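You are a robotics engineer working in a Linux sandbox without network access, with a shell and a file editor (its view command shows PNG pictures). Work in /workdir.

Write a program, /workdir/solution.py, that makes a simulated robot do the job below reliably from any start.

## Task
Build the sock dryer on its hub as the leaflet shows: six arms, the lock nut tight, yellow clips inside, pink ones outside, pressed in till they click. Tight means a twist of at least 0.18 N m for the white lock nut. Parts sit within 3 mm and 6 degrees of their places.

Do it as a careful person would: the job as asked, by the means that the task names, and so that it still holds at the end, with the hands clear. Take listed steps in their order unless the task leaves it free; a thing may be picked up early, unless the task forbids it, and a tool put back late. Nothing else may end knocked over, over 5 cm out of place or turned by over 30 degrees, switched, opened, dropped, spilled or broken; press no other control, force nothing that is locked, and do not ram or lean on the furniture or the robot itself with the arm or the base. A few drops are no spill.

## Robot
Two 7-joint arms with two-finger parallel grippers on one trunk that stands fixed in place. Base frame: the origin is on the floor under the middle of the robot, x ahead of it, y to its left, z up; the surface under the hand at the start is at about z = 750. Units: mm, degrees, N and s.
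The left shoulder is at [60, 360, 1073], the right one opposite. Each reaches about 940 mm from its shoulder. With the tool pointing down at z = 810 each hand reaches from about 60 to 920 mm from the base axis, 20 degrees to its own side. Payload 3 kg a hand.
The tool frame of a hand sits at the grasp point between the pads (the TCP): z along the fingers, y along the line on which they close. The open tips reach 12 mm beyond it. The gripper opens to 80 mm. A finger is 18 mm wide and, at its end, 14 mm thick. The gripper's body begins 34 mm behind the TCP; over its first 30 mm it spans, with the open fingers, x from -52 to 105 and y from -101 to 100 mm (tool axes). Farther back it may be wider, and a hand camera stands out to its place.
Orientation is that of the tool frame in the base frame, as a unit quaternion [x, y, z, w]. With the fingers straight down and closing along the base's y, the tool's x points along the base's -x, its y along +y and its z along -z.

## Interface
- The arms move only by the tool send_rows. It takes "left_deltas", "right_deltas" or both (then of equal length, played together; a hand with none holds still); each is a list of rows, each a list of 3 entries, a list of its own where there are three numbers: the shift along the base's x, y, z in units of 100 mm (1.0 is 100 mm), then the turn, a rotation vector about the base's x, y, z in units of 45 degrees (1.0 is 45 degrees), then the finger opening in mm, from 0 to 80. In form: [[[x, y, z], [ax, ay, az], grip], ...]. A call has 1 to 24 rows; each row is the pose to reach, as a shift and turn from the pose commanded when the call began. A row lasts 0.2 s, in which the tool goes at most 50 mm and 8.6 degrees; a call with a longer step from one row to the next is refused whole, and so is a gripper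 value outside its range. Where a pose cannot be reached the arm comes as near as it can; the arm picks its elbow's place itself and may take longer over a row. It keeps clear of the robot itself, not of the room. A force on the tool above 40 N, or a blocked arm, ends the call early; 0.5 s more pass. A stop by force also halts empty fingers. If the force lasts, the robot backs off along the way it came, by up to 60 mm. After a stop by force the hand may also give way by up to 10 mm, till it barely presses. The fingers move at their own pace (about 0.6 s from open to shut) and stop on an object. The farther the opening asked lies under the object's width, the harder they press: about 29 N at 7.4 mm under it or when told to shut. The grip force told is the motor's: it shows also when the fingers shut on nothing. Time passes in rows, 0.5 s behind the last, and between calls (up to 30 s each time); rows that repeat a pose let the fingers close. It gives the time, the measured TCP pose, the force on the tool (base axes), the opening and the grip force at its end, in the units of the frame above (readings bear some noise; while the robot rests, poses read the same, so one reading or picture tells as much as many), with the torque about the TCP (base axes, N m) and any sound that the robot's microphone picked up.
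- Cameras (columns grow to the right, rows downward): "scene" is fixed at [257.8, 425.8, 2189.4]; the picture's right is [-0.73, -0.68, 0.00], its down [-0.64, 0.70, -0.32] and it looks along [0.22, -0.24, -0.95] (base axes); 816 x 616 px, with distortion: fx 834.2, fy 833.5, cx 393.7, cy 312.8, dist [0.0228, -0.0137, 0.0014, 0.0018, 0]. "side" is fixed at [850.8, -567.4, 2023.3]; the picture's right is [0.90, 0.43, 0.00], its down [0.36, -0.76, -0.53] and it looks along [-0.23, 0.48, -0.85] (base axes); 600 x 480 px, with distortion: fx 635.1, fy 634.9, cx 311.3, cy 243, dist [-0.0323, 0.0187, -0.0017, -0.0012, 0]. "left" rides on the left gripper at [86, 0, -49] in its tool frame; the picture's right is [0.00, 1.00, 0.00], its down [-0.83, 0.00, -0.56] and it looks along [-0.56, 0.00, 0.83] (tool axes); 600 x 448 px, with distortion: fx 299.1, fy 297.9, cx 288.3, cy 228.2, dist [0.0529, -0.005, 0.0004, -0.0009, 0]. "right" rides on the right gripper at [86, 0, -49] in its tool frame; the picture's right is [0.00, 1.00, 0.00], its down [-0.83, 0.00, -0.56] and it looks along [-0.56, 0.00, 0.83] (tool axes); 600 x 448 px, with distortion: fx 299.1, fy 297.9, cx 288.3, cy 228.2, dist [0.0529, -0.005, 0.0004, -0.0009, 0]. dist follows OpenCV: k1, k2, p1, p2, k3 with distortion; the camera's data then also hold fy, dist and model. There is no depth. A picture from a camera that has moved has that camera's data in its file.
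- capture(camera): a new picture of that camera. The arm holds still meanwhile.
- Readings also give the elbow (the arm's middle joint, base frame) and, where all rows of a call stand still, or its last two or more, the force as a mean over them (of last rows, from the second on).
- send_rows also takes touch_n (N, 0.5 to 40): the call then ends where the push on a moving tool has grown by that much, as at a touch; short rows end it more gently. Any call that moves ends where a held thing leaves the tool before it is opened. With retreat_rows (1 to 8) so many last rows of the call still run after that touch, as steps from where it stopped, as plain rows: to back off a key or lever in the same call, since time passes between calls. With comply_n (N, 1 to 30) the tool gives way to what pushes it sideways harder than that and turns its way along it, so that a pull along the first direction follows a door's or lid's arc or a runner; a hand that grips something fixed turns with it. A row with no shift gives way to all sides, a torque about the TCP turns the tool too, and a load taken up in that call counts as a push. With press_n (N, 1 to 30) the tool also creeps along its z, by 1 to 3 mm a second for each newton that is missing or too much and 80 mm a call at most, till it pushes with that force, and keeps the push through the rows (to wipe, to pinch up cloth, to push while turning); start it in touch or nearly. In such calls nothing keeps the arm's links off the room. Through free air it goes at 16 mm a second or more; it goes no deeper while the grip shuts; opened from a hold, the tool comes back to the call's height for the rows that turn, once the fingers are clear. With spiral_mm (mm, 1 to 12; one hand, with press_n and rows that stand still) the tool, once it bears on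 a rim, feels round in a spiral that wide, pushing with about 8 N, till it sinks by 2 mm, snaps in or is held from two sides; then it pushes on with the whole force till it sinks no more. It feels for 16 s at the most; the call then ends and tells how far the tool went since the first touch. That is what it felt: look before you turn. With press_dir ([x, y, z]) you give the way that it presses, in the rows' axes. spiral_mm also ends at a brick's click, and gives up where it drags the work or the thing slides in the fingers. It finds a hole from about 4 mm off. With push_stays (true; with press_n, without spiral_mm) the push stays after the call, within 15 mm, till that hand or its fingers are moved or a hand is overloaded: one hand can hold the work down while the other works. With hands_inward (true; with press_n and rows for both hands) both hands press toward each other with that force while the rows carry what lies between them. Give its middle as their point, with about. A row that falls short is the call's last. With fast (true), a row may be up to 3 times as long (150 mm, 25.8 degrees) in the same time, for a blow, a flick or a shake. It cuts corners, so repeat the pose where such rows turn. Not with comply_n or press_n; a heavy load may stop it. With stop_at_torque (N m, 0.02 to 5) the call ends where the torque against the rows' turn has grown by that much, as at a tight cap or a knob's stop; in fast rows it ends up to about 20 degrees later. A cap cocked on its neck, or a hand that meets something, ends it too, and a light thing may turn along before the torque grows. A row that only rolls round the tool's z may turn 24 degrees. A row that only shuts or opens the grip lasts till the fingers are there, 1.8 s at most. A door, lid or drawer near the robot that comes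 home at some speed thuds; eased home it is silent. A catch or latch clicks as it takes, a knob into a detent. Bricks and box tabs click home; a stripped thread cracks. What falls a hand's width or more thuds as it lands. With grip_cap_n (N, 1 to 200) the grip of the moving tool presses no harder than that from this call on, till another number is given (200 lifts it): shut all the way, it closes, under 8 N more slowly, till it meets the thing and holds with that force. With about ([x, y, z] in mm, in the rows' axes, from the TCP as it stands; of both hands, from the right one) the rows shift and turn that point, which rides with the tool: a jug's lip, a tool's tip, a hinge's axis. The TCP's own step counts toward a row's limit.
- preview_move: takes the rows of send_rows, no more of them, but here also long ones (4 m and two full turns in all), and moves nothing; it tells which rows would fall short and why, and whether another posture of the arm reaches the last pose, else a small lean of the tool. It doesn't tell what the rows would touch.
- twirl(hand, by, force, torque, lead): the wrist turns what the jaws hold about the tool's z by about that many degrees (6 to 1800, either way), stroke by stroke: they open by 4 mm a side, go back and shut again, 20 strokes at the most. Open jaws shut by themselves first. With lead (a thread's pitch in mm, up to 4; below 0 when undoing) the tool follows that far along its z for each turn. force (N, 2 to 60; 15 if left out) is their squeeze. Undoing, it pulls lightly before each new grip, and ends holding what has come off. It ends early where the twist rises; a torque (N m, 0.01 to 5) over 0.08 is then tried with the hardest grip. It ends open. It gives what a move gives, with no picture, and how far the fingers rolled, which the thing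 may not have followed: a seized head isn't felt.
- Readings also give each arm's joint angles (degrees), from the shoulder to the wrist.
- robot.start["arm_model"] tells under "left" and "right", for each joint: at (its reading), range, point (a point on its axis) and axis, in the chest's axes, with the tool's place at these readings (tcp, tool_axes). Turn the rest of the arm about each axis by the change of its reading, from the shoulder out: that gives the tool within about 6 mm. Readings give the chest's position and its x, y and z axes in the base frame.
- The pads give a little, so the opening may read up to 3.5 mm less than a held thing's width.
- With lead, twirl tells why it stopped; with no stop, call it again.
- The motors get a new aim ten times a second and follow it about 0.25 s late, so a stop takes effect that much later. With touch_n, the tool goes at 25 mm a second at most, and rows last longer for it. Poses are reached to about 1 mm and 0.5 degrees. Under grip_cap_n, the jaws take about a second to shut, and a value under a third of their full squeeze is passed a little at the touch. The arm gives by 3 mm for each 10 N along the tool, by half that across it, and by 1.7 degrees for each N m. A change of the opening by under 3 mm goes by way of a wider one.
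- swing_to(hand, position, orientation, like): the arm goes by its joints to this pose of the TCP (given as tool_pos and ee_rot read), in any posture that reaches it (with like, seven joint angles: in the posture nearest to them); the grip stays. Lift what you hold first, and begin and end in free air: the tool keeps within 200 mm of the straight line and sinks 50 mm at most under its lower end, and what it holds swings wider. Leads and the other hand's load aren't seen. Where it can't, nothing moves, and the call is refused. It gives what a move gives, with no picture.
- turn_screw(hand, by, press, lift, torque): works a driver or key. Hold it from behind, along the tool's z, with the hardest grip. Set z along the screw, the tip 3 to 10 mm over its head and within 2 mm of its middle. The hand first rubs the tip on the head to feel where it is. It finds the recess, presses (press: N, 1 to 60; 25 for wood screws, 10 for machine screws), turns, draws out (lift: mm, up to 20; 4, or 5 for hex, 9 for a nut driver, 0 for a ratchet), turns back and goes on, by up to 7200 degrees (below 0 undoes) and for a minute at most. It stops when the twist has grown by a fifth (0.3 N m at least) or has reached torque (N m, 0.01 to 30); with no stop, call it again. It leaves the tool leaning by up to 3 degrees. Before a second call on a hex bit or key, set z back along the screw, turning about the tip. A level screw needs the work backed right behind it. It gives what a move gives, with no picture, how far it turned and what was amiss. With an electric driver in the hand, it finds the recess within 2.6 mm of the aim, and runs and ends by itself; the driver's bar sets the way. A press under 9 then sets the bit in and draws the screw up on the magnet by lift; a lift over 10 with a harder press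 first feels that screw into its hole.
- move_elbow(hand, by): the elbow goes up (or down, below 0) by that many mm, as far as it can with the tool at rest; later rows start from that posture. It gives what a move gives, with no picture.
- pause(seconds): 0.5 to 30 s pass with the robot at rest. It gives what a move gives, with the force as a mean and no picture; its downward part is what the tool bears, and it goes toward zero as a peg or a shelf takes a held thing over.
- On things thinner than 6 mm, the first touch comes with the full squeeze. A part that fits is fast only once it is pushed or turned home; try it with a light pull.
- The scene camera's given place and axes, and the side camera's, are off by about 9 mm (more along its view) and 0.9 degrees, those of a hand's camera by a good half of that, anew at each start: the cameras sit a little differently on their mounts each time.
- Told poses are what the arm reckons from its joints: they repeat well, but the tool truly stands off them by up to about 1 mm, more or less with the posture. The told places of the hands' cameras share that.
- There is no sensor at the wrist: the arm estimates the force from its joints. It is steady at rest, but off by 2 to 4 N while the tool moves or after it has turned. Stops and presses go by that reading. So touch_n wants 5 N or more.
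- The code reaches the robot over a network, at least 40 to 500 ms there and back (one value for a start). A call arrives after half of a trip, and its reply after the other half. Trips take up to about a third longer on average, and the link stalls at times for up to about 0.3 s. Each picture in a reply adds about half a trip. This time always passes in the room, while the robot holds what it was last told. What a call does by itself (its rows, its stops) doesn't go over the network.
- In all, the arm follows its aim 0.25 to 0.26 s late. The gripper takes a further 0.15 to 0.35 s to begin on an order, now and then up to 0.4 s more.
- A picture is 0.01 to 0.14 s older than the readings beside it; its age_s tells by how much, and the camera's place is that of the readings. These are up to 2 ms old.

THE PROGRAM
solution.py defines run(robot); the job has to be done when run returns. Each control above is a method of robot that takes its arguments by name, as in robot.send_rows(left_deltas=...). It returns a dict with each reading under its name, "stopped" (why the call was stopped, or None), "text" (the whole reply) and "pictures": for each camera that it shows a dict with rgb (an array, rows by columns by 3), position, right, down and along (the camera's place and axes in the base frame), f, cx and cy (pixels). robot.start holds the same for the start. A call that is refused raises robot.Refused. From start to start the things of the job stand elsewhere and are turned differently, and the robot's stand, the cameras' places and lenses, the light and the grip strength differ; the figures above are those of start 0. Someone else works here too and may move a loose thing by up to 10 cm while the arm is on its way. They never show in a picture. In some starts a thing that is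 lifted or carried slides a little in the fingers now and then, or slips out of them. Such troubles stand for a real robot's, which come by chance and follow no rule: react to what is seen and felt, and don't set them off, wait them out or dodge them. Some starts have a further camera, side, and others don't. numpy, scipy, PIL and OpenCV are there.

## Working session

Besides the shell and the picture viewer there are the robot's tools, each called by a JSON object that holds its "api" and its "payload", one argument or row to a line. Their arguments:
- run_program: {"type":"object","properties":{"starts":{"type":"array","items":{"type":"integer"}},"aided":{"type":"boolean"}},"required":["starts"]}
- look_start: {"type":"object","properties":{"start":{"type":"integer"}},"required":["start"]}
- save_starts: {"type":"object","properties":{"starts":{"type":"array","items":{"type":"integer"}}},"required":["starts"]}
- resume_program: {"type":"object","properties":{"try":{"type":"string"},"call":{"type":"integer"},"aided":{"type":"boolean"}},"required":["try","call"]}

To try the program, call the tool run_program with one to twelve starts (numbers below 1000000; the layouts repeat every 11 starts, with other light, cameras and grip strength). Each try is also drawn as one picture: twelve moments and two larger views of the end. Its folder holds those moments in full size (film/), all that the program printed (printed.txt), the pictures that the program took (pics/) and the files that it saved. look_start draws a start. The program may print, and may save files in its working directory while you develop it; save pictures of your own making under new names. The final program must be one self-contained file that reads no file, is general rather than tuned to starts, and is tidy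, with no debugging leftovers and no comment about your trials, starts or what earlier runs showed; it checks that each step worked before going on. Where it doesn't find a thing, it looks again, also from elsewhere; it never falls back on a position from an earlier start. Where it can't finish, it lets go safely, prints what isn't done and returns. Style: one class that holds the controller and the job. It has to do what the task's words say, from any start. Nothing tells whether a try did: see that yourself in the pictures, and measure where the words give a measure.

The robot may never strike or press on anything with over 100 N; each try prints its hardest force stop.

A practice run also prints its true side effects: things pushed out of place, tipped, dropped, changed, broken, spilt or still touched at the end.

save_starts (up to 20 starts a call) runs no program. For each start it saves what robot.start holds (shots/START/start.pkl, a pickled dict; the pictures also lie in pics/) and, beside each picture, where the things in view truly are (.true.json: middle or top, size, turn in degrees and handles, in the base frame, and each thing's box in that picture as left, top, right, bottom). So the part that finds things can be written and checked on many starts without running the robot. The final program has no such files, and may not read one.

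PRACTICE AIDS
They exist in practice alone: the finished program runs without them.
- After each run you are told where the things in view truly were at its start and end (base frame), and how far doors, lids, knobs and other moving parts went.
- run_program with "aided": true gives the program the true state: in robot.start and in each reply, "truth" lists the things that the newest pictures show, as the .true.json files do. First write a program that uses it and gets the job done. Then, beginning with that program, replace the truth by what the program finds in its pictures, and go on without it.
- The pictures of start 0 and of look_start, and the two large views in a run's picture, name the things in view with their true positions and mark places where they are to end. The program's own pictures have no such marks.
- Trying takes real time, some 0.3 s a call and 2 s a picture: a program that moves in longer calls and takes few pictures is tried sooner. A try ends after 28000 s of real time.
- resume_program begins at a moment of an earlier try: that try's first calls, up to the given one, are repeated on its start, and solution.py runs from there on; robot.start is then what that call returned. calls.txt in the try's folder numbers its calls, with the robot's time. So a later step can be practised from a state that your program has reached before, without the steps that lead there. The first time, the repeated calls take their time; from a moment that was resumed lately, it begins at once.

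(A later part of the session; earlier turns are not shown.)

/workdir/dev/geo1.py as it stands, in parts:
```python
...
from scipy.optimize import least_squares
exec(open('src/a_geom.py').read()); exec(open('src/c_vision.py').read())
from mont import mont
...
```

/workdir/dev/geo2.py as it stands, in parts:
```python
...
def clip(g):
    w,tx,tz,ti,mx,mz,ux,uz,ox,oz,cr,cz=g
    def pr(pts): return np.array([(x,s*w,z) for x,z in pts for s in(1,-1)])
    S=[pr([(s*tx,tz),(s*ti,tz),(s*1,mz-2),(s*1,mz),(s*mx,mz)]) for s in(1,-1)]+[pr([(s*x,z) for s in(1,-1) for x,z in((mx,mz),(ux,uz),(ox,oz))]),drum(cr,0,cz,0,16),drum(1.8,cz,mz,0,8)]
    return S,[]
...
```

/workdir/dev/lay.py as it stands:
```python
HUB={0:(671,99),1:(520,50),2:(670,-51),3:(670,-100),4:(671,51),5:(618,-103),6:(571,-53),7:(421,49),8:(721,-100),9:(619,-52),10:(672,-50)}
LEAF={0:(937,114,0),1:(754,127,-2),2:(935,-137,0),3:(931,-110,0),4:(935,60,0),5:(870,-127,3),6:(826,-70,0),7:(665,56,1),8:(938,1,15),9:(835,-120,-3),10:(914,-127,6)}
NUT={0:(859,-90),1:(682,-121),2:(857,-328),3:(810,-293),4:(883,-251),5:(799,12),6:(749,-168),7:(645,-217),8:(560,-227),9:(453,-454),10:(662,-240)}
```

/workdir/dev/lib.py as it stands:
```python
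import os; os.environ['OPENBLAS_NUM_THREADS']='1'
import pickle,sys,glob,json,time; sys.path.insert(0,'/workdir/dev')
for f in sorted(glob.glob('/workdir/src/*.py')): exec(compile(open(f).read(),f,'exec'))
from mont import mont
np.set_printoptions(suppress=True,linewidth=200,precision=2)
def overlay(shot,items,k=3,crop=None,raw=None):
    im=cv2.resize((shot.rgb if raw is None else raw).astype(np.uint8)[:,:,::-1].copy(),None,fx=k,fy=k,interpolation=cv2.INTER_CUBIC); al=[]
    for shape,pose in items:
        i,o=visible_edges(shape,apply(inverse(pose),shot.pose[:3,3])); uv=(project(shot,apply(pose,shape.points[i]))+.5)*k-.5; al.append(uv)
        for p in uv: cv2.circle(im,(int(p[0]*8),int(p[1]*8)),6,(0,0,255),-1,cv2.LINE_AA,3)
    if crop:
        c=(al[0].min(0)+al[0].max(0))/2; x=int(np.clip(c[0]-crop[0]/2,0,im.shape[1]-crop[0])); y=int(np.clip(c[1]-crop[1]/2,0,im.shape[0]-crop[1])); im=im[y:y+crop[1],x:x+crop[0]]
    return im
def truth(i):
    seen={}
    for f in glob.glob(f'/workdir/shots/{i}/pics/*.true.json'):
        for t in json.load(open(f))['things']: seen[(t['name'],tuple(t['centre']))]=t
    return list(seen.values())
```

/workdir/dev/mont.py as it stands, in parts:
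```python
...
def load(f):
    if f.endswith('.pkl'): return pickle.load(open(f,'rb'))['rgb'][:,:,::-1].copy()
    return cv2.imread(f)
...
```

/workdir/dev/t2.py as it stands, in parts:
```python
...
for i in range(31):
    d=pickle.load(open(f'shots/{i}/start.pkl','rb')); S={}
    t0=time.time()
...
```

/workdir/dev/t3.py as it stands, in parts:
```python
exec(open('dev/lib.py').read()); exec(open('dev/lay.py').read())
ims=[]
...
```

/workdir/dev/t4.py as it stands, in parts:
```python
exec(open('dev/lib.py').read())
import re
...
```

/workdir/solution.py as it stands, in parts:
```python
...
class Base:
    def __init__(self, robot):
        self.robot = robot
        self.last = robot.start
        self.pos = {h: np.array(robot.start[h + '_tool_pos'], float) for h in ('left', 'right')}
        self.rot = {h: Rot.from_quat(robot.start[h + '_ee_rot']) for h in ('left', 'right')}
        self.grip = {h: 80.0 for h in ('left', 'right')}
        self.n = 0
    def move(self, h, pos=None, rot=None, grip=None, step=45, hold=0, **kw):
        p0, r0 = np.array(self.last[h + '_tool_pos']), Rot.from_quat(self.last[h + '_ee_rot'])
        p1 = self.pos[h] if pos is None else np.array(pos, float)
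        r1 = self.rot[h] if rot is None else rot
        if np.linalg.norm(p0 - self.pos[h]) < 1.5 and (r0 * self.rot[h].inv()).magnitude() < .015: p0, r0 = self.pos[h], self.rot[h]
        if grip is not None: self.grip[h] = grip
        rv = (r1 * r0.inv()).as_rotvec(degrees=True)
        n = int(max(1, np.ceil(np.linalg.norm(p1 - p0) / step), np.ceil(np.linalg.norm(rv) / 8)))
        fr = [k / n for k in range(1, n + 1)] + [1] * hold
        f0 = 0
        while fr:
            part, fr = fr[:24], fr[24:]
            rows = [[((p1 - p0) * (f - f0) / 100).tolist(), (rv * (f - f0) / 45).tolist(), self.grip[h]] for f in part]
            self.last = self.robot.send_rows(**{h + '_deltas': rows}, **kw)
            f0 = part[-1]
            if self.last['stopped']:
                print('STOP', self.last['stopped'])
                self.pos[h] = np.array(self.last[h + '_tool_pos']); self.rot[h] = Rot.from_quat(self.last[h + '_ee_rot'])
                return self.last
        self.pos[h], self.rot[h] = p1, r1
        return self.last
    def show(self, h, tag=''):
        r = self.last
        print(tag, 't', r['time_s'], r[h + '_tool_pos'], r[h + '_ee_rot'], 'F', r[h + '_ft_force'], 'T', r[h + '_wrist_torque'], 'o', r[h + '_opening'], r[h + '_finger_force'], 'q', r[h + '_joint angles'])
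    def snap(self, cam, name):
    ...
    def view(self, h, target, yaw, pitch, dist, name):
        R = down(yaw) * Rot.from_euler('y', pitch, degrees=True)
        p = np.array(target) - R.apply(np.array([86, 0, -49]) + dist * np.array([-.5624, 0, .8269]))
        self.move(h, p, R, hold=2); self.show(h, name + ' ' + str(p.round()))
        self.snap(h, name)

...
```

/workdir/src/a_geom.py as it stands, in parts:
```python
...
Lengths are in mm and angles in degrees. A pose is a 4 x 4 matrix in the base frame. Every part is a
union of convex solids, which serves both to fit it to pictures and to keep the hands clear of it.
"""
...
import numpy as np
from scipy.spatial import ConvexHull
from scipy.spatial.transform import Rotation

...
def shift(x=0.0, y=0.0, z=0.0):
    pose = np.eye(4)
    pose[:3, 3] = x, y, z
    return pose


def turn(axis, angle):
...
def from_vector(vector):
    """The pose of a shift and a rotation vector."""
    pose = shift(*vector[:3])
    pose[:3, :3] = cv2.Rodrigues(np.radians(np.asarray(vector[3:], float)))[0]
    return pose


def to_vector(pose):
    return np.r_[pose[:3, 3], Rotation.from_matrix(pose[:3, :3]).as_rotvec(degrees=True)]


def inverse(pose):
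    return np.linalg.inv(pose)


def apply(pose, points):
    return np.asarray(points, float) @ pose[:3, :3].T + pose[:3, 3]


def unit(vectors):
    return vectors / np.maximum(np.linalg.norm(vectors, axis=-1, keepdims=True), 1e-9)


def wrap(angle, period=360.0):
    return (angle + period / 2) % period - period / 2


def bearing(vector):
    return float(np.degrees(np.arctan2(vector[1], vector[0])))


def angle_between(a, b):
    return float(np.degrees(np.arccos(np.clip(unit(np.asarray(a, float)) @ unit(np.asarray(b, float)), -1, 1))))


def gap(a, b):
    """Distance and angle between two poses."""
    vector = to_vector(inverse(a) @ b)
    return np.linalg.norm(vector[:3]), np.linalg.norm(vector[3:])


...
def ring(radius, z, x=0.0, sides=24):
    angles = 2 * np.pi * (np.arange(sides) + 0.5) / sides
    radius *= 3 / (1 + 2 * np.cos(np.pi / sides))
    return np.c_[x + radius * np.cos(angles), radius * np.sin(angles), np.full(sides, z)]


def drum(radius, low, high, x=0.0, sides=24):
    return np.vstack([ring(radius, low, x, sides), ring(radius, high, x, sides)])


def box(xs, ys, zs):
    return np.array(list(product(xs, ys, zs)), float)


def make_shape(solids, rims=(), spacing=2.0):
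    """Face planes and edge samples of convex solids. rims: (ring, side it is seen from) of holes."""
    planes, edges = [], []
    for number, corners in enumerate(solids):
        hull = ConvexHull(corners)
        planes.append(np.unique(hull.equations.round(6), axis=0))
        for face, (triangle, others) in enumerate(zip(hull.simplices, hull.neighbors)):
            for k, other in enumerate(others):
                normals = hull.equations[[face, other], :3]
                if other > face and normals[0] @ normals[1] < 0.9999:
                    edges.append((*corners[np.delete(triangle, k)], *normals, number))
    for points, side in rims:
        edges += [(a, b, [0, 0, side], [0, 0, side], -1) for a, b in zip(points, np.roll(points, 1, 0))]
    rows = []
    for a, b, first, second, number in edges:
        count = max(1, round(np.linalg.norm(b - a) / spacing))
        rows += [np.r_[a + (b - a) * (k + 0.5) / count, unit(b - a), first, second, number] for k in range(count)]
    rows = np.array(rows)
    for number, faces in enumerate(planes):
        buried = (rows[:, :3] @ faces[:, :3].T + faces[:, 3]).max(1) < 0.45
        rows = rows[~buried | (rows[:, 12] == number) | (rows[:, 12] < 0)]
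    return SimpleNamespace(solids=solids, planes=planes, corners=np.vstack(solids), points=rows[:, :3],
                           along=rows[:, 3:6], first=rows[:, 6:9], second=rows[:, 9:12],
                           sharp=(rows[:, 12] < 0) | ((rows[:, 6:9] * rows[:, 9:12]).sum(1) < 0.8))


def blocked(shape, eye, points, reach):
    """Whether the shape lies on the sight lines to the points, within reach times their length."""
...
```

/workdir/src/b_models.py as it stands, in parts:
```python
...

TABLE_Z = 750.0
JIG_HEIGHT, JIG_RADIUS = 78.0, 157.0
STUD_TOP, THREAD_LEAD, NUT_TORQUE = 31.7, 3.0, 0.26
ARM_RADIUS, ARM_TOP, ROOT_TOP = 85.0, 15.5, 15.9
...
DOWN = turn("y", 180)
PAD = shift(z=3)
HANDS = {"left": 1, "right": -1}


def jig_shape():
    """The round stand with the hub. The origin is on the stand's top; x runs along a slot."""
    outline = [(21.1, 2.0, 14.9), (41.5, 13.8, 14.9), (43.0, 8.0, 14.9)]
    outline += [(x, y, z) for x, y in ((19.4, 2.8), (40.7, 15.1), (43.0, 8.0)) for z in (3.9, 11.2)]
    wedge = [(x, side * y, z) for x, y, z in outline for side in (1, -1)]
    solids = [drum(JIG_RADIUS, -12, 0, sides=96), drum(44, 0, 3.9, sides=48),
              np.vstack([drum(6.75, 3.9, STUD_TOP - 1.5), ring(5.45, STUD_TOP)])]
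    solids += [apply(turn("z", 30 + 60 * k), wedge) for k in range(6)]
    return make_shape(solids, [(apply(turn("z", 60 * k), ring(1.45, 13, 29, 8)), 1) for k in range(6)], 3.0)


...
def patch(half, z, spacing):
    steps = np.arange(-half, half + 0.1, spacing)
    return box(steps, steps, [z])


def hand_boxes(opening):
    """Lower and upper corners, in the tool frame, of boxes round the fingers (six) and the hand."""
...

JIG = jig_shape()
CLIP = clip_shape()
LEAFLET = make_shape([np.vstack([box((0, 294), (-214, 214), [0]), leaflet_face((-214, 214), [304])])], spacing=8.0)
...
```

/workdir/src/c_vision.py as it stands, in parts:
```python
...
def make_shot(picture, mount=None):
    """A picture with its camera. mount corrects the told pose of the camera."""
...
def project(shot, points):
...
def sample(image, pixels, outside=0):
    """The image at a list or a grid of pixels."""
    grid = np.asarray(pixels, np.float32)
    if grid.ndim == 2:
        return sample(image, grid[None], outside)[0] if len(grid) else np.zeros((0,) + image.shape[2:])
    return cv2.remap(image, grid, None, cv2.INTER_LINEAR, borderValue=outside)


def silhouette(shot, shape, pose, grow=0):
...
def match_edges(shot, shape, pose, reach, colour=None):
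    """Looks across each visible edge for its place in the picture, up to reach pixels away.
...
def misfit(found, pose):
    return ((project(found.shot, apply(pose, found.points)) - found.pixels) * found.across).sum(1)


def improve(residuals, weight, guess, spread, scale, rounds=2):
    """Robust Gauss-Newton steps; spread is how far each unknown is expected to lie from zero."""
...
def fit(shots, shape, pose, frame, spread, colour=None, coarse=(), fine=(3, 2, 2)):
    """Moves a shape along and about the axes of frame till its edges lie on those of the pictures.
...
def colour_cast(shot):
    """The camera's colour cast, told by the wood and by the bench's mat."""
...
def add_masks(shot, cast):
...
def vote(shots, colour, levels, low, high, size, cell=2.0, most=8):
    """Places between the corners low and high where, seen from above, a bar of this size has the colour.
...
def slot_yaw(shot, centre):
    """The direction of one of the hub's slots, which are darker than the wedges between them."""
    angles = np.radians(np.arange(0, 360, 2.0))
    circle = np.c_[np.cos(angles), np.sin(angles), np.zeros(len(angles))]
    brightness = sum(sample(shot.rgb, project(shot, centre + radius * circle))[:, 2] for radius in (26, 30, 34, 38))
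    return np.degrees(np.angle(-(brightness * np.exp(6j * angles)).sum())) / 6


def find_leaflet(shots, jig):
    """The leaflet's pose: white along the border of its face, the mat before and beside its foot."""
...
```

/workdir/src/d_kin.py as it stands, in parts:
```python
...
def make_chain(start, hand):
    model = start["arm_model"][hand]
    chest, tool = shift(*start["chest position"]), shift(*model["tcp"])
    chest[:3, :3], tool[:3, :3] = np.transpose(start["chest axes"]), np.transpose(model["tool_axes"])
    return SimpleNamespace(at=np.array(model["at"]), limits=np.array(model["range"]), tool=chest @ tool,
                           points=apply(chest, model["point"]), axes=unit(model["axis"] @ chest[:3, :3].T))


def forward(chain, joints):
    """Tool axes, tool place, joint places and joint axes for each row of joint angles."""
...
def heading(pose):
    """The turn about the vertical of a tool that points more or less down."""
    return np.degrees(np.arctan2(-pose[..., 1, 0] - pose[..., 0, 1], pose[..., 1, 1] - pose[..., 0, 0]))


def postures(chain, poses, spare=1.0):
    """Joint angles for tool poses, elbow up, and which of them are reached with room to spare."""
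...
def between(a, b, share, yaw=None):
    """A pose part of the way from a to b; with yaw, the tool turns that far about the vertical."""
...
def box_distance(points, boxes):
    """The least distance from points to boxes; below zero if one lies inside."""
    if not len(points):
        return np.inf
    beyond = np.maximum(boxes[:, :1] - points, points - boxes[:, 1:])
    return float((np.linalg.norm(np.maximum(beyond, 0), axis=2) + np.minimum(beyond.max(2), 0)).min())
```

```bash
cd /workdir && python3 - <<'EOF'
import re
def sub(f,a,b):
    s=open(f).read(); assert s.count(a)==1,(f,a,s.count(a)); open(f,'w').write(s.replace(a,b))
sub('src/a_geom.py','from scipy.spatial import ConvexHull\n','from scipy.spatial import ConvexHull, cKDTree\n')
sub('src/a_geom.py','''    return SimpleNamespace(solids=solids, planes=planes, corners=np.vstack(solids), points=rows[:, :3],
''','''    cloud = rows[np.unique((rows[:, :3] / 4).round(), axis=0, return_index=True)[1], :3]
    return SimpleNamespace(solids=solids, planes=planes, cloud=cloud, points=rows[:, :3],
                           boxes=np.array([(corners.min(0), corners.max(0)) for corners in solids]),
''')
sub('src/b_models.py','''def jig_shape():
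    """The round stand with the hub. The origin is on the stand's top; x runs along a slot."""''','''def hub_shape(*stand):
    """The origin is on the top of the round stand; x runs along a slot."""''')
sub('src/b_models.py','''    solids = [drum(JIG_RADIUS, -12, 0, sides=96), drum(44, 0, 3.9, sides=48),
              np.vstack([drum(6.75, 3.9, STUD_TOP - 1.5), ring(5.45, STUD_TOP)])]
''','''    stud = np.vstack([drum(6.75, 3.9, STUD_TOP - 1.5), ring(5.45, STUD_TOP)])
    solids = [*stand, drum(44, 0, 3.9, sides=48), stud]
''')
sub('src/b_models.py','JIG = jig_shape()\n','HUB = hub_shape()\nJIG = hub_shape(drum(JIG_RADIUS, -JIG_THICKNESS, 0, sides=96))\n')
sub('src/b_models.py','JIG_HEIGHT, JIG_RADIUS = 78.0, 157.0','JIG_HEIGHT, JIG_RADIUS, JIG_THICKNESS = 78.0, 157.0, 12.0')
sub('src/b_models.py','TABLE_Z = 750.0\n','TABLE_Z = 750.0\nFREE_Z = TABLE_Z + 320\n')
s=open('src/d_kin.py').read()
s+='''

def box_corners(boxes):
    """The eight corners of each box."""
    return boxes[:, :1] + box((0, 1), (0, 1), (0, 1)) * (boxes[:, 1:] - boxes[:, :1])


def shares(distance, angle, pace=45.0):
    """How much of a move is done after each row; a longer one begins and ends at half speed."""
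    count = int(np.ceil(max(distance / pace, angle / 7.4)))
    return np.r_[(np.arange(count) + 0.5) / count, 1] if count > 1 else [1.0]


def within_reach(chain, pose):
    """The pose, drawn toward the shoulder till the arm need not be stretched for it."""
    _, shoulder, _, elbow, _, wrist, flange = chain.points
    span = np.linalg.norm(elbow - shoulder) + np.linalg.norm(wrist - elbow) - 8
    for _ in range(3):
        out = apply(pose, (0, 0, (wrist - chain.tool[:3, 3]) @ chain.tool[:3, 2])) - shoulder
        along = out @ pose[:3, 2]
        across = np.linalg.norm(out - along * pose[:3, 2]) - np.linalg.norm(np.cross(flange - wrist, chain.axes[6]))
        pose = shift(*-max(np.hypot(along, across) - span, 0) * unit(out[:2])) @ pose
    return pose


def limb_centres(chain, joints):
    """Centres of balls of LIMB_RADIUS that cover the wrist and the forearm."""
    _, _, points, axes = forward(chain, joints)
    wrist, back = points[:, 5], unit(points[:, 3] - points[:, 5])
    return np.stack([wrist + along * back + aside * axes[:, 5]
                     for along, aside in ((0, 0), (0, 65), (0, -65), (90, 65), (90, -65), (180, 0), (270, 0))], 1)
'''
open('src/d_kin.py','w').write(s)
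sub('src/b_models.py','HANDS = {','LIMB_RADIUS = 62.0\nHANDS = {')
EOF
cat > src/e_job.py <<'EOF'


# ---------------------------------------------------------------- the controller and the job

class SockDryerJob:
    """Drives the two hands, keeps track of the parts and builds the dryer.

    A step that does not work out raises RuntimeError; the job then frees the hands and plans anew."""

    def __init__(self, robot):
        self.robot, self.reading, self.heard = robot, robot.start, ""
        self.jig = self.leaflet = None
        self.parts, self.hands = [], []
        for name, side in HANDS.items():
            hand = SimpleNamespace(name=name, chain=make_chain(robot.start, name), grip=80.0, load=None, casts=[],
                                   rest=shift(290, 380 * side, FREE_Z + 120) @ DOWN, parked=False,
                                   offset=np.zeros(3), bias=np.zeros(3), mount=np.eye(4), calibrated=False)
            hand.aim = self.tool(hand)
            hand.camera = inverse(hand.aim) @ make_shot(robot.start["pictures"][name]).told
            self.hands.append(hand)

    # ------------------------------------------------------------ moving

    def call(self, control, **arguments):
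        try:
            self.reading = getattr(self.robot, control)(**arguments)
        except self.robot.Refused as refusal:
            raise RuntimeError(f"{control} was refused: {refusal}") from refusal
        self.heard += str(self.reading.get("heard", ""))

    def tool(self, hand):
        pose = shift(*self.reading[hand.name + "_tool_pos"] + hand.offset)
        pose[:3, :3] = Rotation.from_quat(self.reading[hand.name + "_ee_rot"]).as_matrix()
        return pose

    def force(self, hand):
        return np.array(self.reading[hand.name + "_ft_force"])

    def opening(self, hand):
        return self.reading[hand.name + "_opening"]

    def joints(self, hand):
        return np.array(self.reading[hand.name + "_joint angles"])

    def move(self, hand, *steps, pace=45.0, **options):
        """Plays steps, each a pose to go straight to or an opening. Tells whether it got to the end."""
        rows, pose, grip = [], hand.aim, hand.grip
        for step in steps:
            if np.ndim(step):
                rows += [(between(pose, step, share), grip) for share in shares(*gap(pose, step), pace)]
                pose = step
            else:
                grip = float(step)
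                rows.append((pose, grip))
        for first in range(0, len(rows), 24):
            deltas = [[((pose - hand.aim)[:3, 3] / 100).tolist(), (to_vector(pose @ inverse(hand.aim))[3:] / 45).tolist(),
                       grip] for pose, grip in rows[first:first + 24]]
            self.call("send_rows", **{hand.name + "_deltas": deltas}, **options)
            hand.aim, hand.grip = rows[first:first + 24][-1]
            if self.reading["stopped"] or "out of reach" in self.reading["text"]:
                self.take_stock(hand)
                return False
        return True

    def take_stock(self, hand):
        """Takes the hand as it now stands for the start of the next rows."""
        hand.aim = self.tool(hand)
        squeezing = self.reading[hand.name + "_finger_force"] > 5
        hand.grip = 0.0 if squeezing else float(np.clip(self.opening(hand), 0, 80))

    def travel(self, hand, target, grip=None):
        """Goes to a pose by the lowest way that is clear, the other hand out of the way."""
        if target is not hand.rest:
            self.park(*(other for other in self.hands if other is not hand))
        hand.parked, hand.grip = False, hand.grip if grip is None else float(grip)
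        change = postures(hand.chain, [target], 0)[0][0] - self.joints(hand)
        yaw = np.sign(hand.chain.axes[0, 2]) * (change[0] + change[2] - change[6])
        yaw += wrap(heading(target) - heading(hand.aim) - yaw)
        angle = 1.02 * np.hypot(yaw, 1.3 * gap(turn("z", yaw) @ hand.aim, target)[1])
        cloud, width = self.obstacles(hand.load), max(hand.grip, self.opening(hand))
        for height in np.arange(min(hand.aim[2, 3], target[2, 3], FREE_Z), FREE_Z + 20, 15):
            start, end = (shift(z=max(height - pose[2, 3], 0)) @ pose for pose in (hand.aim, target))
            path = [within_reach(hand.chain, between(start, end, share, yaw))
                    for share in (0, *shares(gap(start, end)[0], angle, 44))]
            if self.leaflet is None or all(self.room(pose, width, cloud, hand.load) > 16 for pose in path):
                break
        arrived = self.move(hand, *path[int(height <= hand.aim[2, 3]):], target)
        self.check_load(hand)
        if not arrived and max(gap(hand.aim, target)) > 3:
            raise RuntimeError(f"the {hand.name} hand did not get through: {self.reading['stopped'] or 'out of reach'}")

    def park(self, *hands):
        for hand in hands:
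            if not hand.parked:
                self.travel(hand, hand.rest)
                hand.parked = True

    def check_load(self, hand):
        pass

    # ------------------------------------------------------------ keeping clear

    def obstacles(self, but=None):
        """Points all over the stand, the leaflet, the parts and the racks under standing clips."""
        clouds = [np.zeros((1, 3))]
        if self.leaflet is not None:
            clouds += [apply(self.jig, JIG.cloud), apply(self.leaflet, LEAFLET.cloud)]
        for part in self.parts:
            if part is not but:
                clouds.append(apply(part.pose, part.kind.shape.cloud))
                if part.kind.stands and abs(part.pose[2, 3] - TABLE_Z - part.kind.stands) < 3:
                    clouds.append(apply(part.pose, patch(20, 0, 8)))
        return np.vstack(clouds)

    def headroom(self, points):
        """How far each point lies off the bench, the stand with its legs, and the leaflet."""
        x, y, z = np.moveaxis(apply(inverse(self.jig), points), -1, 0)
        out, faces = np.hypot(x, y) - JIG_RADIUS, LEAFLET.planes[0]
        leaflet = (apply(inverse(self.leaflet), points) @ faces[:, :3].T + faces[:, 3]).max(-1)
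        return np.min([z + JIG_HEIGHT, np.max([out, z, -JIG_THICKNESS - z], 0), np.maximum(out + 16, z), leaflet - 10], 0)

    def room(self, pose, opening, cloud, load=None):
        """How near the hand at this pose, or its load, comes to anything; 30 stands for far."""
        least = 30.0
        bodies = [(pose, hand_boxes(opening))] + ([(pose @ load.hold, load.kind.shape.boxes)] if load else [])
        for frame, boxes in bodies:
            local = (cloud - frame[:3, 3]) @ frame[:3, :3]
            near = np.all((local > boxes.min((0, 1)) - 20) & (local < boxes.max((0, 1)) + 20), 1)
            over = self.headroom(apply(frame, box_corners(boxes))).min(1)
            if frame is pose:
                over[:6] += 8  # fingertips are meant to come close to what a part lies on
            least = min(least, box_distance(local[near], boxes), over.min())
        return least

    def effort(self, hand, poses, ways, openings, cloud, spare=1.0):
        """What it costs to come in to each pose along its way (infinite if it cannot be done), and the joints."""
        joints, reached = postures(hand.chain, poses, spare)
        centres = limb_centres(hand.chain, joints)
        limbs = np.minimum(cKDTree(cloud).query(centres, distance_upper_bound=100)[0], self.headroom(centres)).min(1)
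        costs = (0.4 * np.maximum(65 - joints[:, 3], 0) + 0.3 * np.maximum(np.abs(joints[:, 4]) - 50, 0)
                 + 0.3 * np.maximum(np.abs(joints[:, 6] + 35) - 100, 0) + np.maximum(LIMB_RADIUS + 15 - limbs, 0))
        costs[~reached | (limbs < LIMB_RADIUS)] = np.inf
        for k in np.flatnonzero(np.isfinite(costs)):
            room = 30.0
            for share in np.linspace(0, 1, 1 + int(np.linalg.norm(ways[k]) / 12)):
                room = min(room, self.room(shift(*share * ways[k]) @ poses[k], openings[k], cloud))
                if room < 2 * spare:
                    break
            costs[k] += 4 * max(8 - room, 0) if room >= 2 * spare else np.inf
        return costs, joints

    # ------------------------------------------------------------ looking

    def snap(self, hand):
        """A picture from the hand at rest in free air; its camera's pose also tells the tool's best."""
        shot = make_shot(self.robot.capture(camera=hand.name)["pictures"][hand.name])
        self.place_shot(hand, shot)
        hand.casts.append(colour_cast(shot))
        add_masks(shot, [np.median(each[np.isfinite(each)]) if np.isfinite(each).any() else 0.0
                         for each in np.transpose(hand.casts)])
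        fingers = SimpleNamespace(solids=box_corners(hand_boxes(self.opening(hand))[:6]))
        shot.hidden = shot.fingers = silhouette(shot, fingers, shot.tool, 4 if hand.calibrated else 25)
        if hand.calibrated:
            hand.aim = shot.tool
        return shot

    @staticmethod
    def place_shot(hand, shot):
        told = shift(*hand.offset - hand.bias) @ shot.told
        shot.pose, shot.tool = told @ hand.mount, told @ inverse(hand.camera)

    def views(self, hand, point, distance, pitches=(-20, 0, 15), rolls=(0,)):
        """Costs, joints and tool poses of the views of a point that the hand can take, the best first."""
        ahead = shift(*-apply(hand.camera, (0, 0, distance)))
        leans = list(product(range(0, 360, 30), pitches, rolls))
        poses = [shift(*point) @ turn("z", yaw) @ DOWN @ turn("y", pitch) @ turn("x", roll) @ ahead
                 for yaw, pitch, roll in leans]
        cloud = self.obstacles()
        costs, joints = self.effort(hand, poses, np.zeros((len(poses), 3)), [80] * len(poses), cloud)
        costs += 0.1 * np.abs(joints - self.joints(hand))[:, 6] + 0.3 * np.abs(leans)[:, 1:].sum(1) + 10 * hand.parked
        return [(costs[k], joints[k], poses[k]) for k in np.argsort(costs)
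                if np.isfinite(costs[k]) and self.room(poses[k], 80, cloud) > 20]

    # ------------------------------------------------------------ finding the hub

    def find_jig(self):
        """Looks from high up at the likeliest places of the round stand till one shows the hub."""
        shots = []
        for picture in self.robot.start["pictures"].values():
            shot = make_shot(picture)
            add_masks(shot, np.nan_to_num(colour_cast(shot)))
            shots.append(shot)
        places = stand_places(shots) + list(box((650, 450), (0, 250, -250), [TABLE_Z + JIG_HEIGHT]))
        for place in places:
            hand = self.hands[int(place[1] > 0)]
            for _ in range(2):
                facing = turn("z", bearing(place - hand.chain.points[0]) / 2)
                pose = shift(*place[:2], FREE_Z) @ facing @ shift(-70) @ DOWN
                self.travel(hand, within_reach(hand.chain, pose), 80)
                shot = self.snap(hand)
                nearer = stand_places([shot])
                jig = find_hub(shot, nearer[0] if nearer else place, 60)
                if jig is not None:
                    self.jig = shift(*jig[:2, 3], TABLE_Z + JIG_HEIGHT) @ turn("z", bearing(jig[:, 0]))
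                    shot.pose = self.jig @ inverse(jig) @ shot.pose
                    self.leaflet = find_leaflet([shot, shot] + shots, self.jig)[0]
                    return hand
                if not nearer:
                    break
                place = nearer[0]
        raise RuntimeError("the hub was not found")

    def calibrate(self, hand):
        """Views the hub from several sides to find both it and how the camera truly sits on the hand."""
        views = [view for view in self.views(hand, apply(self.jig, (0, 0, 10)), 195, (-22, 0, 20), (-18, 0, 18))
                 if abs(view[1][6] + 30) < 105]
        chosen = views[:1]
        while 0 < len(chosen) < 4:
            chosen.append(max(views, key=lambda view: min(
                gap(view[2], other[2])[1] + 2 * angle_between(view[2][:3, 2], other[2][:3, 2]) for other in chosen)))
        shots, tools, found = [], [], []
        for _, _, pose in sorted(chosen, key=lambda view: view[1][6]):
            self.travel(hand, pose, 80)
            shot = self.snap(hand)
            jig = find_hub(shot, self.jig[:3, 3], 25)
            if jig is not None:
                jig = jig @ turn("z", 60 * round((bearing(self.jig[:, 0]) - bearing(jig[:, 0])) / 60))
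                shots.append(shot)
                tools.append(self.tool(hand))
                found.append(match_edges(shot, JIG, jig, 2))
        if len(shots) < 3:
            raise RuntimeError(f"the {hand.name} camera does not see the hub well")
        hand.camera, hand.bias = told_mount(tools, [shot.told for shot in shots])
        hand.mount, jig = true_mount(found, shift(*-hand.bias), self.jig)
        if not any(other.calibrated for other in self.hands):
            self.jig = shift(z=self.jig[2, 3] - jig[2, 3]) @ jig
        hand.offset, hand.calibrated = (self.jig - jig)[:3, 3], True
        self.log("calibrated", hand.name, len(shots), to_vector(hand.camera), hand.bias, to_vector(hand.mount), to_vector(jig), hand.offset)  #DEV
        for shot in shots:
            self.place_shot(hand, shot)
        return shots
EOF
cat >> src/c_vision.py <<'EOF'


def stand_places(shots):
    """Places where the pictures show a wooden disc with the mat round it, the likeliest first."""
    level = TABLE_Z + JIG_HEIGHT
    plain = [SimpleNamespace(**{**vars(shot), "hidden": (shot.masks["wood"] + shot.masks["mat"] == 0).astype(np.uint8)})
             for shot in shots]
    places = []
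    for score, pose in vote(plain, "wood", [level], (300, -350), (850, 350), (305, 305), 5, 4):
        around = apply(pose, ring(JIG_RADIUS + 30, 0, sides=72))
        mat = np.max([sample(shot.masks["mat"], project(shot, around)) for shot in shots], 0).mean()
        if mat > 0.3:
            places.append((score + mat, pose[:3, 3]))
    return [place for _, place in sorted(places, key=lambda each: -each[0])]


def find_hub(shot, near, spread):
    """The pose of the stand with the hub as one picture shows it, or None."""
    for _, pose in vote([shot], "white", [near[2] + 10], near - spread, near + spread, (84, 84), 1.5, 2):
        pose = shift(z=-10) @ pose @ turn("z", slot_yaw(shot, pose[:3, 3] + [0, 0, 4]))
        pose, _ = fit([shot], HUB, pose, pose, (5, 5, 5, 0.1, 0.1, 5), fine=(6, 4, 2))
        pose, agreement = fit([shot], JIG, pose, pose, (5, 5, 5, 0.7, 0.7, 5), fine=(6, 4, 2, 2))
        if agreement > 0.62:
            return pose
    return None


def told_mount(tools, cameras):
    """Where the robot reckons the camera on the hand, and by how much its told places stand off that."""
    tools, cameras = np.array(tools), np.array(cameras)
    terms = np.vstack([np.c_[tool[:3, :3], np.eye(3)] for tool in tools] + [0.2 * np.eye(6)[3:]])
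    solution = np.linalg.lstsq(terms, np.r_[(cameras - tools)[:, :3, 3].ravel(), 0, 0, 0], rcond=None)[0]
    mount = shift(*solution[:3])
    mount[:3, :3] = Rotation.from_matrix((inverse(tools) @ cameras)[:, :3, :3]).mean().as_matrix()
    return mount, solution[3:]


def true_mount(found, correction, jig):
    """The camera's offset from its told pose, and the stand's pose, from edges found in several pictures."""
    def posed(vector):
        for each, sag in zip(found, vector[10:].reshape(-1, 3)):
            each.shot.pose = shift(*sag) @ correction @ each.shot.told @ from_vector(vector[:6])
        return shift(*vector[6:9]) @ jig @ turn("z", vector[9])

    def residuals(vector):
        pose = posed(vector)
        return np.concatenate([misfit(each, pose) for each in found])

    spread = [5, 5, 5, 0.6, 0.6, 0.6, 30, 30, 1, 10] + [0.03] * 3 * len(found)
    guess = np.zeros(len(spread))
    for scale in (30, 1, 0.6):
        guess = improve(residuals, np.concatenate([each.weight for each in found]), guess, spread, scale, 3)
        found = [match_edges(each.shot, JIG, posed(guess), 2) for each in found]
    return from_vector(guess[:6]), posed(guess)
EOF
cat > dev/build.py <<'EOF'
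"""build.py [final | extra files...]: writes solution.py"""
import sys,glob
final='final' in sys.argv
text=''.join(open(f).read() for f in sorted(glob.glob('/workdir/src/*.py')))
if final:
    text=''.join(l for l in text.splitlines(True) if '#DEV' not in l)
else:
    text+=open('/workdir/dev/wrap.py').read()+''.join(open(f).read() for f in sys.argv[1:])
open('/workdir/solution.py','w').write(text); compile(text,'s','exec'); print(len(text.splitlines()),'lines')
EOF
cat > dev/wrap.py <<'EOF'


# ---- development only
import pickle as _pickle, time as _time, traceback as _tb
np.set_printoptions(suppress=True, linewidth=220, precision=2)
def _log(self, *a):
    print("[%d %.0fs]" % (getattr(self.robot, "count", 0), self.reading["time_s"]), *[round(float(x), 2) if isinstance(x, (float, np.floating)) else x for x in a])
SockDryerJob.log = _log
class Recorder:
    def __init__(self, robot):
        self._r, self.start, self.Refused, self.count = robot, robot.start, robot.Refused, 0
        self._f = open("record.pk", "wb"); self._put("start", {}, robot.start)
    def _put(self, name, kw, r):
        r = dict(r)
        r["pictures"] = {c: {**p, "rgb": cv2.imencode(".png", np.ascontiguousarray(p["rgb"]), [cv2.IMWRITE_PNG_COMPRESSION, 1])[1]} for c, p in (r.get("pictures") or {}).items()}
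        _pickle.dump((name, kw, r), self._f); self._f.flush()
    def __getattr__(self, name):
        def call(**kw):
            self.count += 1
            try: r = getattr(self._r, name)(**kw)
            except self.Refused as e:
                self._put(name, kw, {"refused": str(e)}); raise
            self._put(name, kw, r)
            skip = ("left_", "right_", "chest", "time_s", "stops so far", "left joints", "right joints")
            extra = [l for l in r["text"].split("\n") if not l.startswith(skip)]
            if name != "capture" and (extra or r["stopped"]): print("    [%d] %s:" % (self.count, name), r["stopped"], "|", " | ".join(extra)[:400])
            return r
        return call
_run = globals().get("run")
def run(robot):
    t = _time.time()
    try: _run(Recorder(robot))
    except Exception: print(_tb.format_exc())
    print("wall", round(_time.time() - t), "cpu", round(_time.process_time()))
EOF
cat > dev/x_survey.py <<'EOF'
def _run(robot):
    job = SockDryerJob(robot)
    first = job.find_jig()
    job.log("jig", to_vector(job.jig), "leaflet", to_vector(job.leaflet))
    shots = []
    for hand in sorted(job.hands, key=lambda h: h is not first):
        shots += job.calibrate(hand)
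        side = HANDS[hand.name]
        for az in (150, 100, 50):
            point = job.jig[:3, 3] + apply(turn("z", az * side), (290, 0, -70))
            v = job.views(hand, point, 360)
            v = [x for x in v if not blocked(JIG, apply(inverse(job.jig) @ x[2] @ hand.camera, (0, 0, 0)), apply(inverse(job.jig), [job.jig[:3, 3] + apply(turn("z", az * side), (165, 0, -70))]), 1.0)[0]]
            if v:
                job.travel(hand, v[0][2], 80); shots.append(job.snap(hand))
                job.log("view", az * side, v[0][0], v[0][1].round(), job.joints(hand), to_vector(inverse(job.tool(hand)) @ shots[-1].tool))
    L, s = find_leaflet(shots, job.jig); job.log("leaflet", to_vector(L), s)
    job.park(*job.hands); job.log(job.joints(job.hands[0]), job.joints(job.hands[1]))
    robot.capture(camera="scene")
EOF
cat > dev/t5.py <<'EOF'
exec(open('dev/lib.py').read()); exec(open('dev/lay.py').read().replace('HUB','HUBS'))
for i in range(31):
    d=pickle.load(open(f'shots/{i}/start.pkl','rb')); S=[]
    for c,p in d['pictures'].items():
        s=make_shot(p); add_masks(s,np.nan_to_num(colour_cast(s))); S.append(s)
    print(i,len(S),[(p[:2]-HUBS[i%11]).round().tolist() for p in stand_places(S)],end='; ')
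EOF
python3 dev/t5.py; python3 dev/build.py dev/x_survey.py
```

```text
0 4 [[4.0, 1.0]]; 1 4 [[5.0, -5.0]]; 2 4 [[0.0, 1.0], [100.0, -474.0]]; 3 4 [[-10.0, -10.0]]; 4 4 [[4.0, -11.0]]; 5 4 [[7.0, -2.0]]; 6 4 [[4.0, -7.0]]; 7 4 [[14.0, 1.0]]; 8 4 [[-11.0, 0.0]]; 9 4 [[1.0, 7.0]]; 10 4 [[-2.0, -5.0]]; 11 4 [[4.0, 1.0]]; 12 4 [[0.0, 0.0]]; 13 4 [[5.0, -4.0]]; 14 4 [[5.0, 10.0]]; 15 4 [[-11.0, 4.0]]; 16 4 [[2.0, -2.0]]; 17 4 [[9.0, -7.0]]; 18 4 [[9.0, -4.0]]; 19 4 [[-1.0, 0.0], [-236.0, -265.0]]; 20 4 [[6.0, -3.0]]; 21 4 [[3.0, -10.0]]; 22 4 [[-6.0, 1.0]]; 23 4 [[5.0, -5.0]]; 24 4 [[-5.0, -9.0]]; 25 4 [[25.0, 30.0]]; 26 4 [[-1.0, -11.0], [-21.0, -511.0]]; 27 4 [[-3.0, -2.0]]; 28 4 [[-1.0, -2.0]]; 29 4 [[-1.0, -9.0]]; 30 4 [[-1.0, -5.0]]; 898 lines
```

{"api": "run_program", "payload": {
  "starts": [0,7,8],
  "aided": true
}}

```text
start 0: the program ran to its end; ended at 68 s after 36 calls; force stops 0; side effects: none; picture: runs/007_start0/film.png
truly, at the start (base frame, mm): teal dryer arm middle [839.0, 180.0, 758.0], turned -88.0 degrees; teal dryer arm middle [680.0, 341.0, 758.0], turned -8.0 degrees; teal dryer arm middle [598.0, 502.0, 758.0], turned -49.0 degrees; teal dryer arm middle [816.0, 316.0, 758.0], turned -136.0 degrees; teal dryer arm middle [499.0, 416.0, 758.0], turned -69.0 degrees; teal dryer arm middle [829.0, 517.0, 758.0], turned 6.0 degrees; yellow swivel clip middle [546.0, -173.0, 788.0], turned -22.0 degrees; yellow swivel clip middle [540.0, -218.0, 788.0], turned -11.0 degrees; yellow swivel clip middle [535.0, -262.0, 788.0], turned 0.0 degrees; yellow swivel clip middle [591.0, -179.0, 788.0], turned -19.0 degrees; yellow swivel clip middle [586.0, -223.0, 788.0], turned -8.0 degrees; yellow swivel clip middle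 [580.0, -268.0, 788.0], turned 3.0 degrees; pink swivel clip middle [733.0, -62.0, 788.0], turned -21.0 degrees; pink swivel clip middle [729.0, -107.0, 788.0], turned -10.0 degrees; pink swivel clip middle [724.0, -151.0, 788.0], turned 1.0 degrees; pink swivel clip middle [779.0, -67.0, 788.0], turned -18.0 degrees
truly, at the end (base frame, mm): teal dryer arm middle [839.0, 180.0, 758.0], turned -88.0 degrees; teal dryer arm middle [680.0, 341.0, 758.0], turned -8.0 degrees; teal dryer arm middle [598.0, 502.0, 758.0], turned -49.0 degrees; teal dryer arm middle [816.0, 316.0, 758.0], turned -136.0 degrees; teal dryer arm middle [499.0, 416.0, 758.0], turned -69.0 degrees; teal dryer arm middle [829.0, 517.0, 758.0], turned 6.0 degrees; yellow swivel clip middle [546.0, -173.0, 788.0], turned -22.0 degrees; yellow swivel clip middle [540.0, -218.0, 788.0], turned -11.0 degrees; yellow swivel clip middle [535.0, -262.0, 788.0], turned 0.0 degrees; yellow swivel clip middle [591.0, -179.0, 788.0], turned -19.0 degrees; yellow swivel clip middle [586.0, -223.0, 788.0], turned -8.0 degrees; yellow swivel clip middle [580.0, -268.0, 788.0], turned 3.0 degrees; pink swivel clip middle [733.0, -62.0, 788.0], turned -21.0 degrees; pink swivel clip middle [729.0, -107.0, 788.0], turned -10.0 degrees; pink swivel clip middle [724.0, -151.0, 788.0], turned 1.0 degrees; pink swivel clip middle [779.0, -67.0, 788.0], turned -18.0 degrees
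[3 6s] jig [667.99  98.77 828.     0.     0.    29.8 ] leaflet [938.3  114.05 750.     0.     0.    -1.  ]
[12 24s] calibrated right 4 [ 86.09   0.15 -49.08 -26.8  -26.8   87.08] [ 0.67  0.12 -0.47] [ 1.97  2.59  1.18 -0.02 -0.25 -0.26] [670.   100.09 828.03   0.     0.    29.99] [ 0.    0.   -0.03]
[14 28s] view -150 2.12 [ 52. -21.  -0. 151.   0.  50.  52.] [ 43.6 -21.4   8.8 151.    4.   50.3  49.3] [-0.21  0.12  0.02 -0.02  0.01  0.02]
[16 30s] view -100 0.76 [ 27.  -1.  -0. 130.   0.  51.  57.] [ 27.9  -1.4  -1.  130.5  -0.1  50.7  56.9] [ 0.16  0.15 -0.23 -0.04  0.03 -0.03]
[18 33s] view -50 3.76 [19. 34. -0. 79.  0. 67. 19.] [19.7 34.5 -0.6 78.4  0.5 67.5 19. ] [-0.33  0.19 -0.19 -0.02 -0.01 -0.03]
[28 55s] calibrated left 4 [ 86.07  -0.03 -49.09 -26.81 -26.83  87.06] [-0.49  0.31 -0.5 ] [ 3.38 -2.85  1.5   0.   -0.16  0.06] [670.13 100.51 827.95   0.     0.    30.02] [-0.13 -0.41  0.05]
[30 58s] view 150 1.8 [ 34. -40.  -0. 165.   0.  55.  64.] [ 41.2 -39.8  -8.1 164.9  -6.2  54.8  68.5] [ 0.37 -0.29  0.16 -0.04  0.06 -0.01]
[32 60s] view 100 1.06 [  9.  -2.   0. 132.   0.  51.  69.] [ 29.6  -2.8 -20.9 131.9  -1.5  50.4  69.5] [0.03 0.14 0.08 0.03 0.02 0.06]
[34 63s] view 50 6.63 [ 3. 26. -0. 91. -0. 62.  3.] [ 18.5  27.8 -18.5  90.9   9.4  63.2  -2. ] [-0.04  0.26 -0.33  0.02  0.02 -0.03]
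[34 63s] leaflet [939.79 114.8  750.     0.     0.     1.  ] 0.65
[35 68s] [ 14.9 -62.9 -11.5 148.4 -10.   93.9   8.9] [ 10.5 -62.3  -8.9 148.4  -7.9  93.3   5.9]
wall 94 cpu 6

start 7: the program ran to its end; ended at 79 s after 37 calls; force stops 0; side effects: none; picture: runs/007_start7/film.png
truly, at the start (base frame, mm): teal dryer arm middle [226.0, 202.0, 758.0], turned 129.0 degrees; teal dryer arm middle [371.0, 269.0, 758.0], turned -73.0 degrees; teal dryer arm middle [326.0, 410.0, 758.0], turned 45.0 degrees; teal dryer arm middle [576.0, 295.0, 758.0], turned 9.0 degrees; teal dryer arm middle [580.0, 147.0, 758.0], turned -85.0 degrees; teal dryer arm middle [569.0, 375.0, 758.0], turned 7.0 degrees; yellow swivel clip middle [291.0, -218.0, 788.0], turned -5.0 degrees; yellow swivel clip middle [299.0, -262.0, 788.0], turned 6.0 degrees; yellow swivel clip middle [306.0, -306.0, 788.0], turned 17.0 degrees; yellow swivel clip middle [337.0, -210.0, 788.0], turned -2.0 degrees; yellow swivel clip middle [344.0, -254.0, 788.0], turned 9.0 degrees; yellow swivel clip middle [352.0, -299.0, 788.0], turned 20.0 degrees; pink swivel clip middle [461.0, -166.0, 788.0], turned -22.0 degrees; pink swivel clip middle [456.0, -211.0, 788.0], turned -11.0 degrees; pink swivel clip middle [450.0, -255.0, 788.0], turned 0.0 degrees; pink swivel clip middle [507.0, -171.0, 788.0], turned -19.0 degrees
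truly, at the end (base frame, mm): teal dryer arm middle [226.0, 202.0, 758.0], turned 129.0 degrees; teal dryer arm middle [371.0, 269.0, 758.0], turned -73.0 degrees; teal dryer arm middle [326.0, 410.0, 758.0], turned 45.0 degrees; teal dryer arm middle [576.0, 295.0, 758.0], turned 9.0 degrees; teal dryer arm middle [580.0, 147.0, 758.0], turned -85.0 degrees; teal dryer arm middle [569.0, 375.0, 758.0], turned 7.0 degrees; yellow swivel clip middle [291.0, -218.0, 788.0], turned -5.0 degrees; yellow swivel clip middle [299.0, -262.0, 788.0], turned 6.0 degrees; yellow swivel clip middle [306.0, -306.0, 788.0], turned 17.0 degrees; yellow swivel clip middle [337.0, -210.0, 788.0], turned -2.0 degrees; yellow swivel clip middle [344.0, -254.0, 788.0], turned 9.0 degrees; yellow swivel clip middle [352.0, -299.0, 788.0], turned 20.0 degrees; pink swivel clip middle [461.0, -166.0, 788.0], turned -22.0 degrees; pink swivel clip middle [456.0, -211.0, 788.0], turned -11.0 degrees; pink swivel clip middle [450.0, -255.0, 788.0], turned 0.0 degrees; pink swivel clip middle [507.0, -171.0, 788.0], turned -19.0 degrees
[3 5s] jig [424.14  53.32 828.     0.     0.   -29.73] leaflet [677.16  57.16 750.     0.     0.     2.  ]
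[12 26s] calibrated right 4 [ 85.94  -0.03 -48.85 -26.79 -26.75  87.01] [-0.32 -1.15 -0.6 ] [-1.83 -3.38 -3.81  0.27  0.03  0.09] [419.79  50.33 827.94   0.     0.   -29.7 ] [0.   0.   0.06]
[14 30s] view -150 5.19 [ 68. -47.  -0. 165.  15.  68.  62.] [ 50.7 -48.8  16.9 164.5  27.2  72.7  50.8] [ 0.23  0.04 -0.01 -0.12  0.03  0.04]
[16 33s] view -100 4.92 [ 22. -36.  -0. 158.  13.  68.  47.] [ 24.2 -36.   -1.8 157.9  11.6  67.8  47.4] [ 0.17  0.2  -0.19  0.04  0.07 -0.1 ]
[18 35s] view -50 2.38 [ 24.  -9.   0. 139.  -0.  50.  24.] [ 25.1  -8.6  -1.4 138.5  -0.6  50.1  24.1] [ 0.32  0.21  0.2  -0.16 -0.03  0.06]
[28 59s] calibrated left 4 [ 85.97   0.16 -48.5  -26.86 -26.82  86.98] [ 0.9   0.51 -0.07] [ 0.31 -0.71  3.34  0.42  0.5   0.61] [419.01  50.64 828.8    0.     0.   -29.92] [ 0.78 -0.31 -0.8 ]
[31 68s] view 150 32.64 [   7.  -27.    0.  163.   14.   61. -151.] [  65.7  -53.   -64.8  161.2  -33.2   68.9 -112.1] [-0.17 -0.39  0.11  0.15  0.06 -0.01]
[33 72s] view 100 0.54 [ -17.  -37.   -0.  163.   -0.   54. -107.] [ 32.1 -53.7 -48.9 160.3 -41.2  67.8 -74. ] [-0.15 -0.47 -0.29  0.09  0.23  0.03]
[35 74s] view 50 1.24 [ -2.  -6.   0. 135.  -0.  50. -62.] [ 60.3 -11.5 -60.8 134.8 -13.1  51.5 -51.6] [ 0.33 -0.44  0.08  0.02  0.12 -0.07]
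[35 74s] leaflet [672.66  59.74 750.     0.     0.     1.  ] 0.8
[36 78s] [ 23.9 -65.5 -16.  148.3 -14.9  95.4  15.4] [ 14.6 -62.9 -11.2 148.3  -9.9  93.9   9.1]
wall 108 cpu 7

start 8: the program ran to its end; ended at 69 s after 35 calls; force stops 0; side effects: none; picture: runs/007_start8/film.png
truly, at the start (base frame, mm): teal dryer arm middle [518.0, 188.0, 758.0], turned -95.0 degrees; teal dryer arm middle [594.0, 60.0, 758.0], turned -99.0 degrees; teal dryer arm middle [537.0, -84.0, 758.0], turned -99.0 degrees; teal dryer arm middle [697.0, 117.0, 758.0], turned -52.0 degrees; teal dryer arm middle [689.0, 286.0, 758.0], turned 21.0 degrees; teal dryer arm middle [812.0, 208.0, 758.0], turned 96.0 degrees; yellow swivel clip middle [557.0, -357.0, 788.0], turned 20.0 degrees; yellow swivel clip middle [582.0, -394.0, 788.0], turned 31.0 degrees; yellow swivel clip middle [608.0, -431.0, 788.0], turned 42.0 degrees; yellow swivel clip middle [595.0, -331.0, 788.0], turned 23.0 degrees; yellow swivel clip middle [620.0, -368.0, 788.0], turned 34.0 degrees; yellow swivel clip middle [646.0, -405.0, 788.0], turned 45.0 degrees; pink swivel clip middle [762.0, -309.0, 788.0], turned 0.0 degrees; pink swivel clip middle [774.0, -352.0, 788.0], turned 11.0 degrees; pink swivel clip middle [785.0, -396.0, 788.0], turned 22.0 degrees; pink swivel clip middle [807.0, -297.0, 788.0], turned 3.0 degrees
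truly, at the end (base frame, mm): teal dryer arm middle [518.0, 188.0, 758.0], turned -95.0 degrees; teal dryer arm middle [594.0, 60.0, 758.0], turned -99.0 degrees; teal dryer arm middle [537.0, -84.0, 758.0], turned -99.0 degrees; teal dryer arm middle [697.0, 117.0, 758.0], turned -52.0 degrees; teal dryer arm middle [689.0, 286.0, 758.0], turned 21.0 degrees; teal dryer arm middle [812.0, 208.0, 758.0], turned 96.0 degrees; yellow swivel clip middle [557.0, -357.0, 788.0], turned 20.0 degrees; yellow swivel clip middle [582.0, -394.0, 788.0], turned 31.0 degrees; yellow swivel clip middle [608.0, -431.0, 788.0], turned 42.0 degrees; yellow swivel clip middle [595.0, -331.0, 788.0], turned 23.0 degrees; yellow swivel clip middle [620.0, -368.0, 788.0], turned 34.0 degrees; yellow swivel clip middle [646.0, -405.0, 788.0], turned 45.0 degrees; pink swivel clip middle [762.0, -309.0, 788.0], turned 0.0 degrees; pink swivel clip middle [774.0, -352.0, 788.0], turned 11.0 degrees; pink swivel clip middle [785.0, -396.0, 788.0], turned 22.0 degrees; pink swivel clip middle [807.0, -297.0, 788.0], turned 3.0 degrees
[3 5s] jig [719.07 -97.21 828.     0.     0.   -29.76] leaflet [928.44   1.37 750.     0.     0.    14.  ]
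[12 24s] calibrated left 4 [ 86.02  -0.13 -49.04 -26.82 -26.8   87.12] [-0.79 -0.54 -0.59] [-2.15 -3.35  5.02 -0.3  -0.22  0.16] [ 720.72 -100.7   827.97    0.      0.    -29.87] [0.   0.   0.03]
[14 27s] view 150 2.85 [ 47. -15.  -0. 146.   0.  50.  47.] [ 34.5 -15.5  12.5 145.5   4.4  50.   43.7] [-0.44  0.05  0.06  0.01 -0.02  0.01]
[16 30s] view 100 1.09 [ 25.   6.   0. 121.   0.  53.  55.] [ 21.4   6.1   3.4 120.7  -0.7  53.2  55.3] [0.53 0.35 0.11 0.08 0.01 0.1 ]
[18 32s] view 50 6.98 [18. 47. -0. 57.  0. 76. 18.] [15.5 47.3  4.5 56.9 -3.2 75.7 19.2] [-0.02  0.24 -0.04  0.01 -0.01 -0.03]
[27 55s] calibrated right 4 [ 86.11   0.04 -49.16 -26.83 -26.8   87.1 ] [ 0.46  1.53 -0.87] [ -6.35  -5.81 -11.78  -0.06  -0.13  -0.35] [ 719.52 -100.79  829.36    0.      0.    -30.28] [ 1.2   0.1  -1.36]
[29 58s] view -150 1.89 [ 29. -30.  -0. 158.  -0.  51.  59.] [ 65.  -36.2 -36.5 157.3 -25.3  56.1  79.2] [-0.09 -0.51 -0.2   0.04  0.    0.  ]
[31 61s] view -100 1.95 [  8.   6.  -0. 121.  -0.  53.  68.] [ 65.    9.8 -58.9 121.7  10.9  53.3  59.7] [-0.43 -0.56  0.14  0.12 -0.01 -0.07]
[33 64s] view -50 5.68 [ 3. 37.  0. 74. -0. 69.  3.] [ 28.1  42.  -36.7  74.1  24.5  71.5  -8.9] [-0.22 -0.26  0.39  0.06  0.03 -0.02]
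[33 64s] leaflet [939.29  -0.72 750.     0.     0.    15.  ] 0.39
[34 69s] [  5.3 -61.5  -5.8 148.5  -5.2  93.1   2.1] [ 32.5 -67.2 -20.3 147.4 -18.5  98.2  21.4]
wall 92 cpu 6
```

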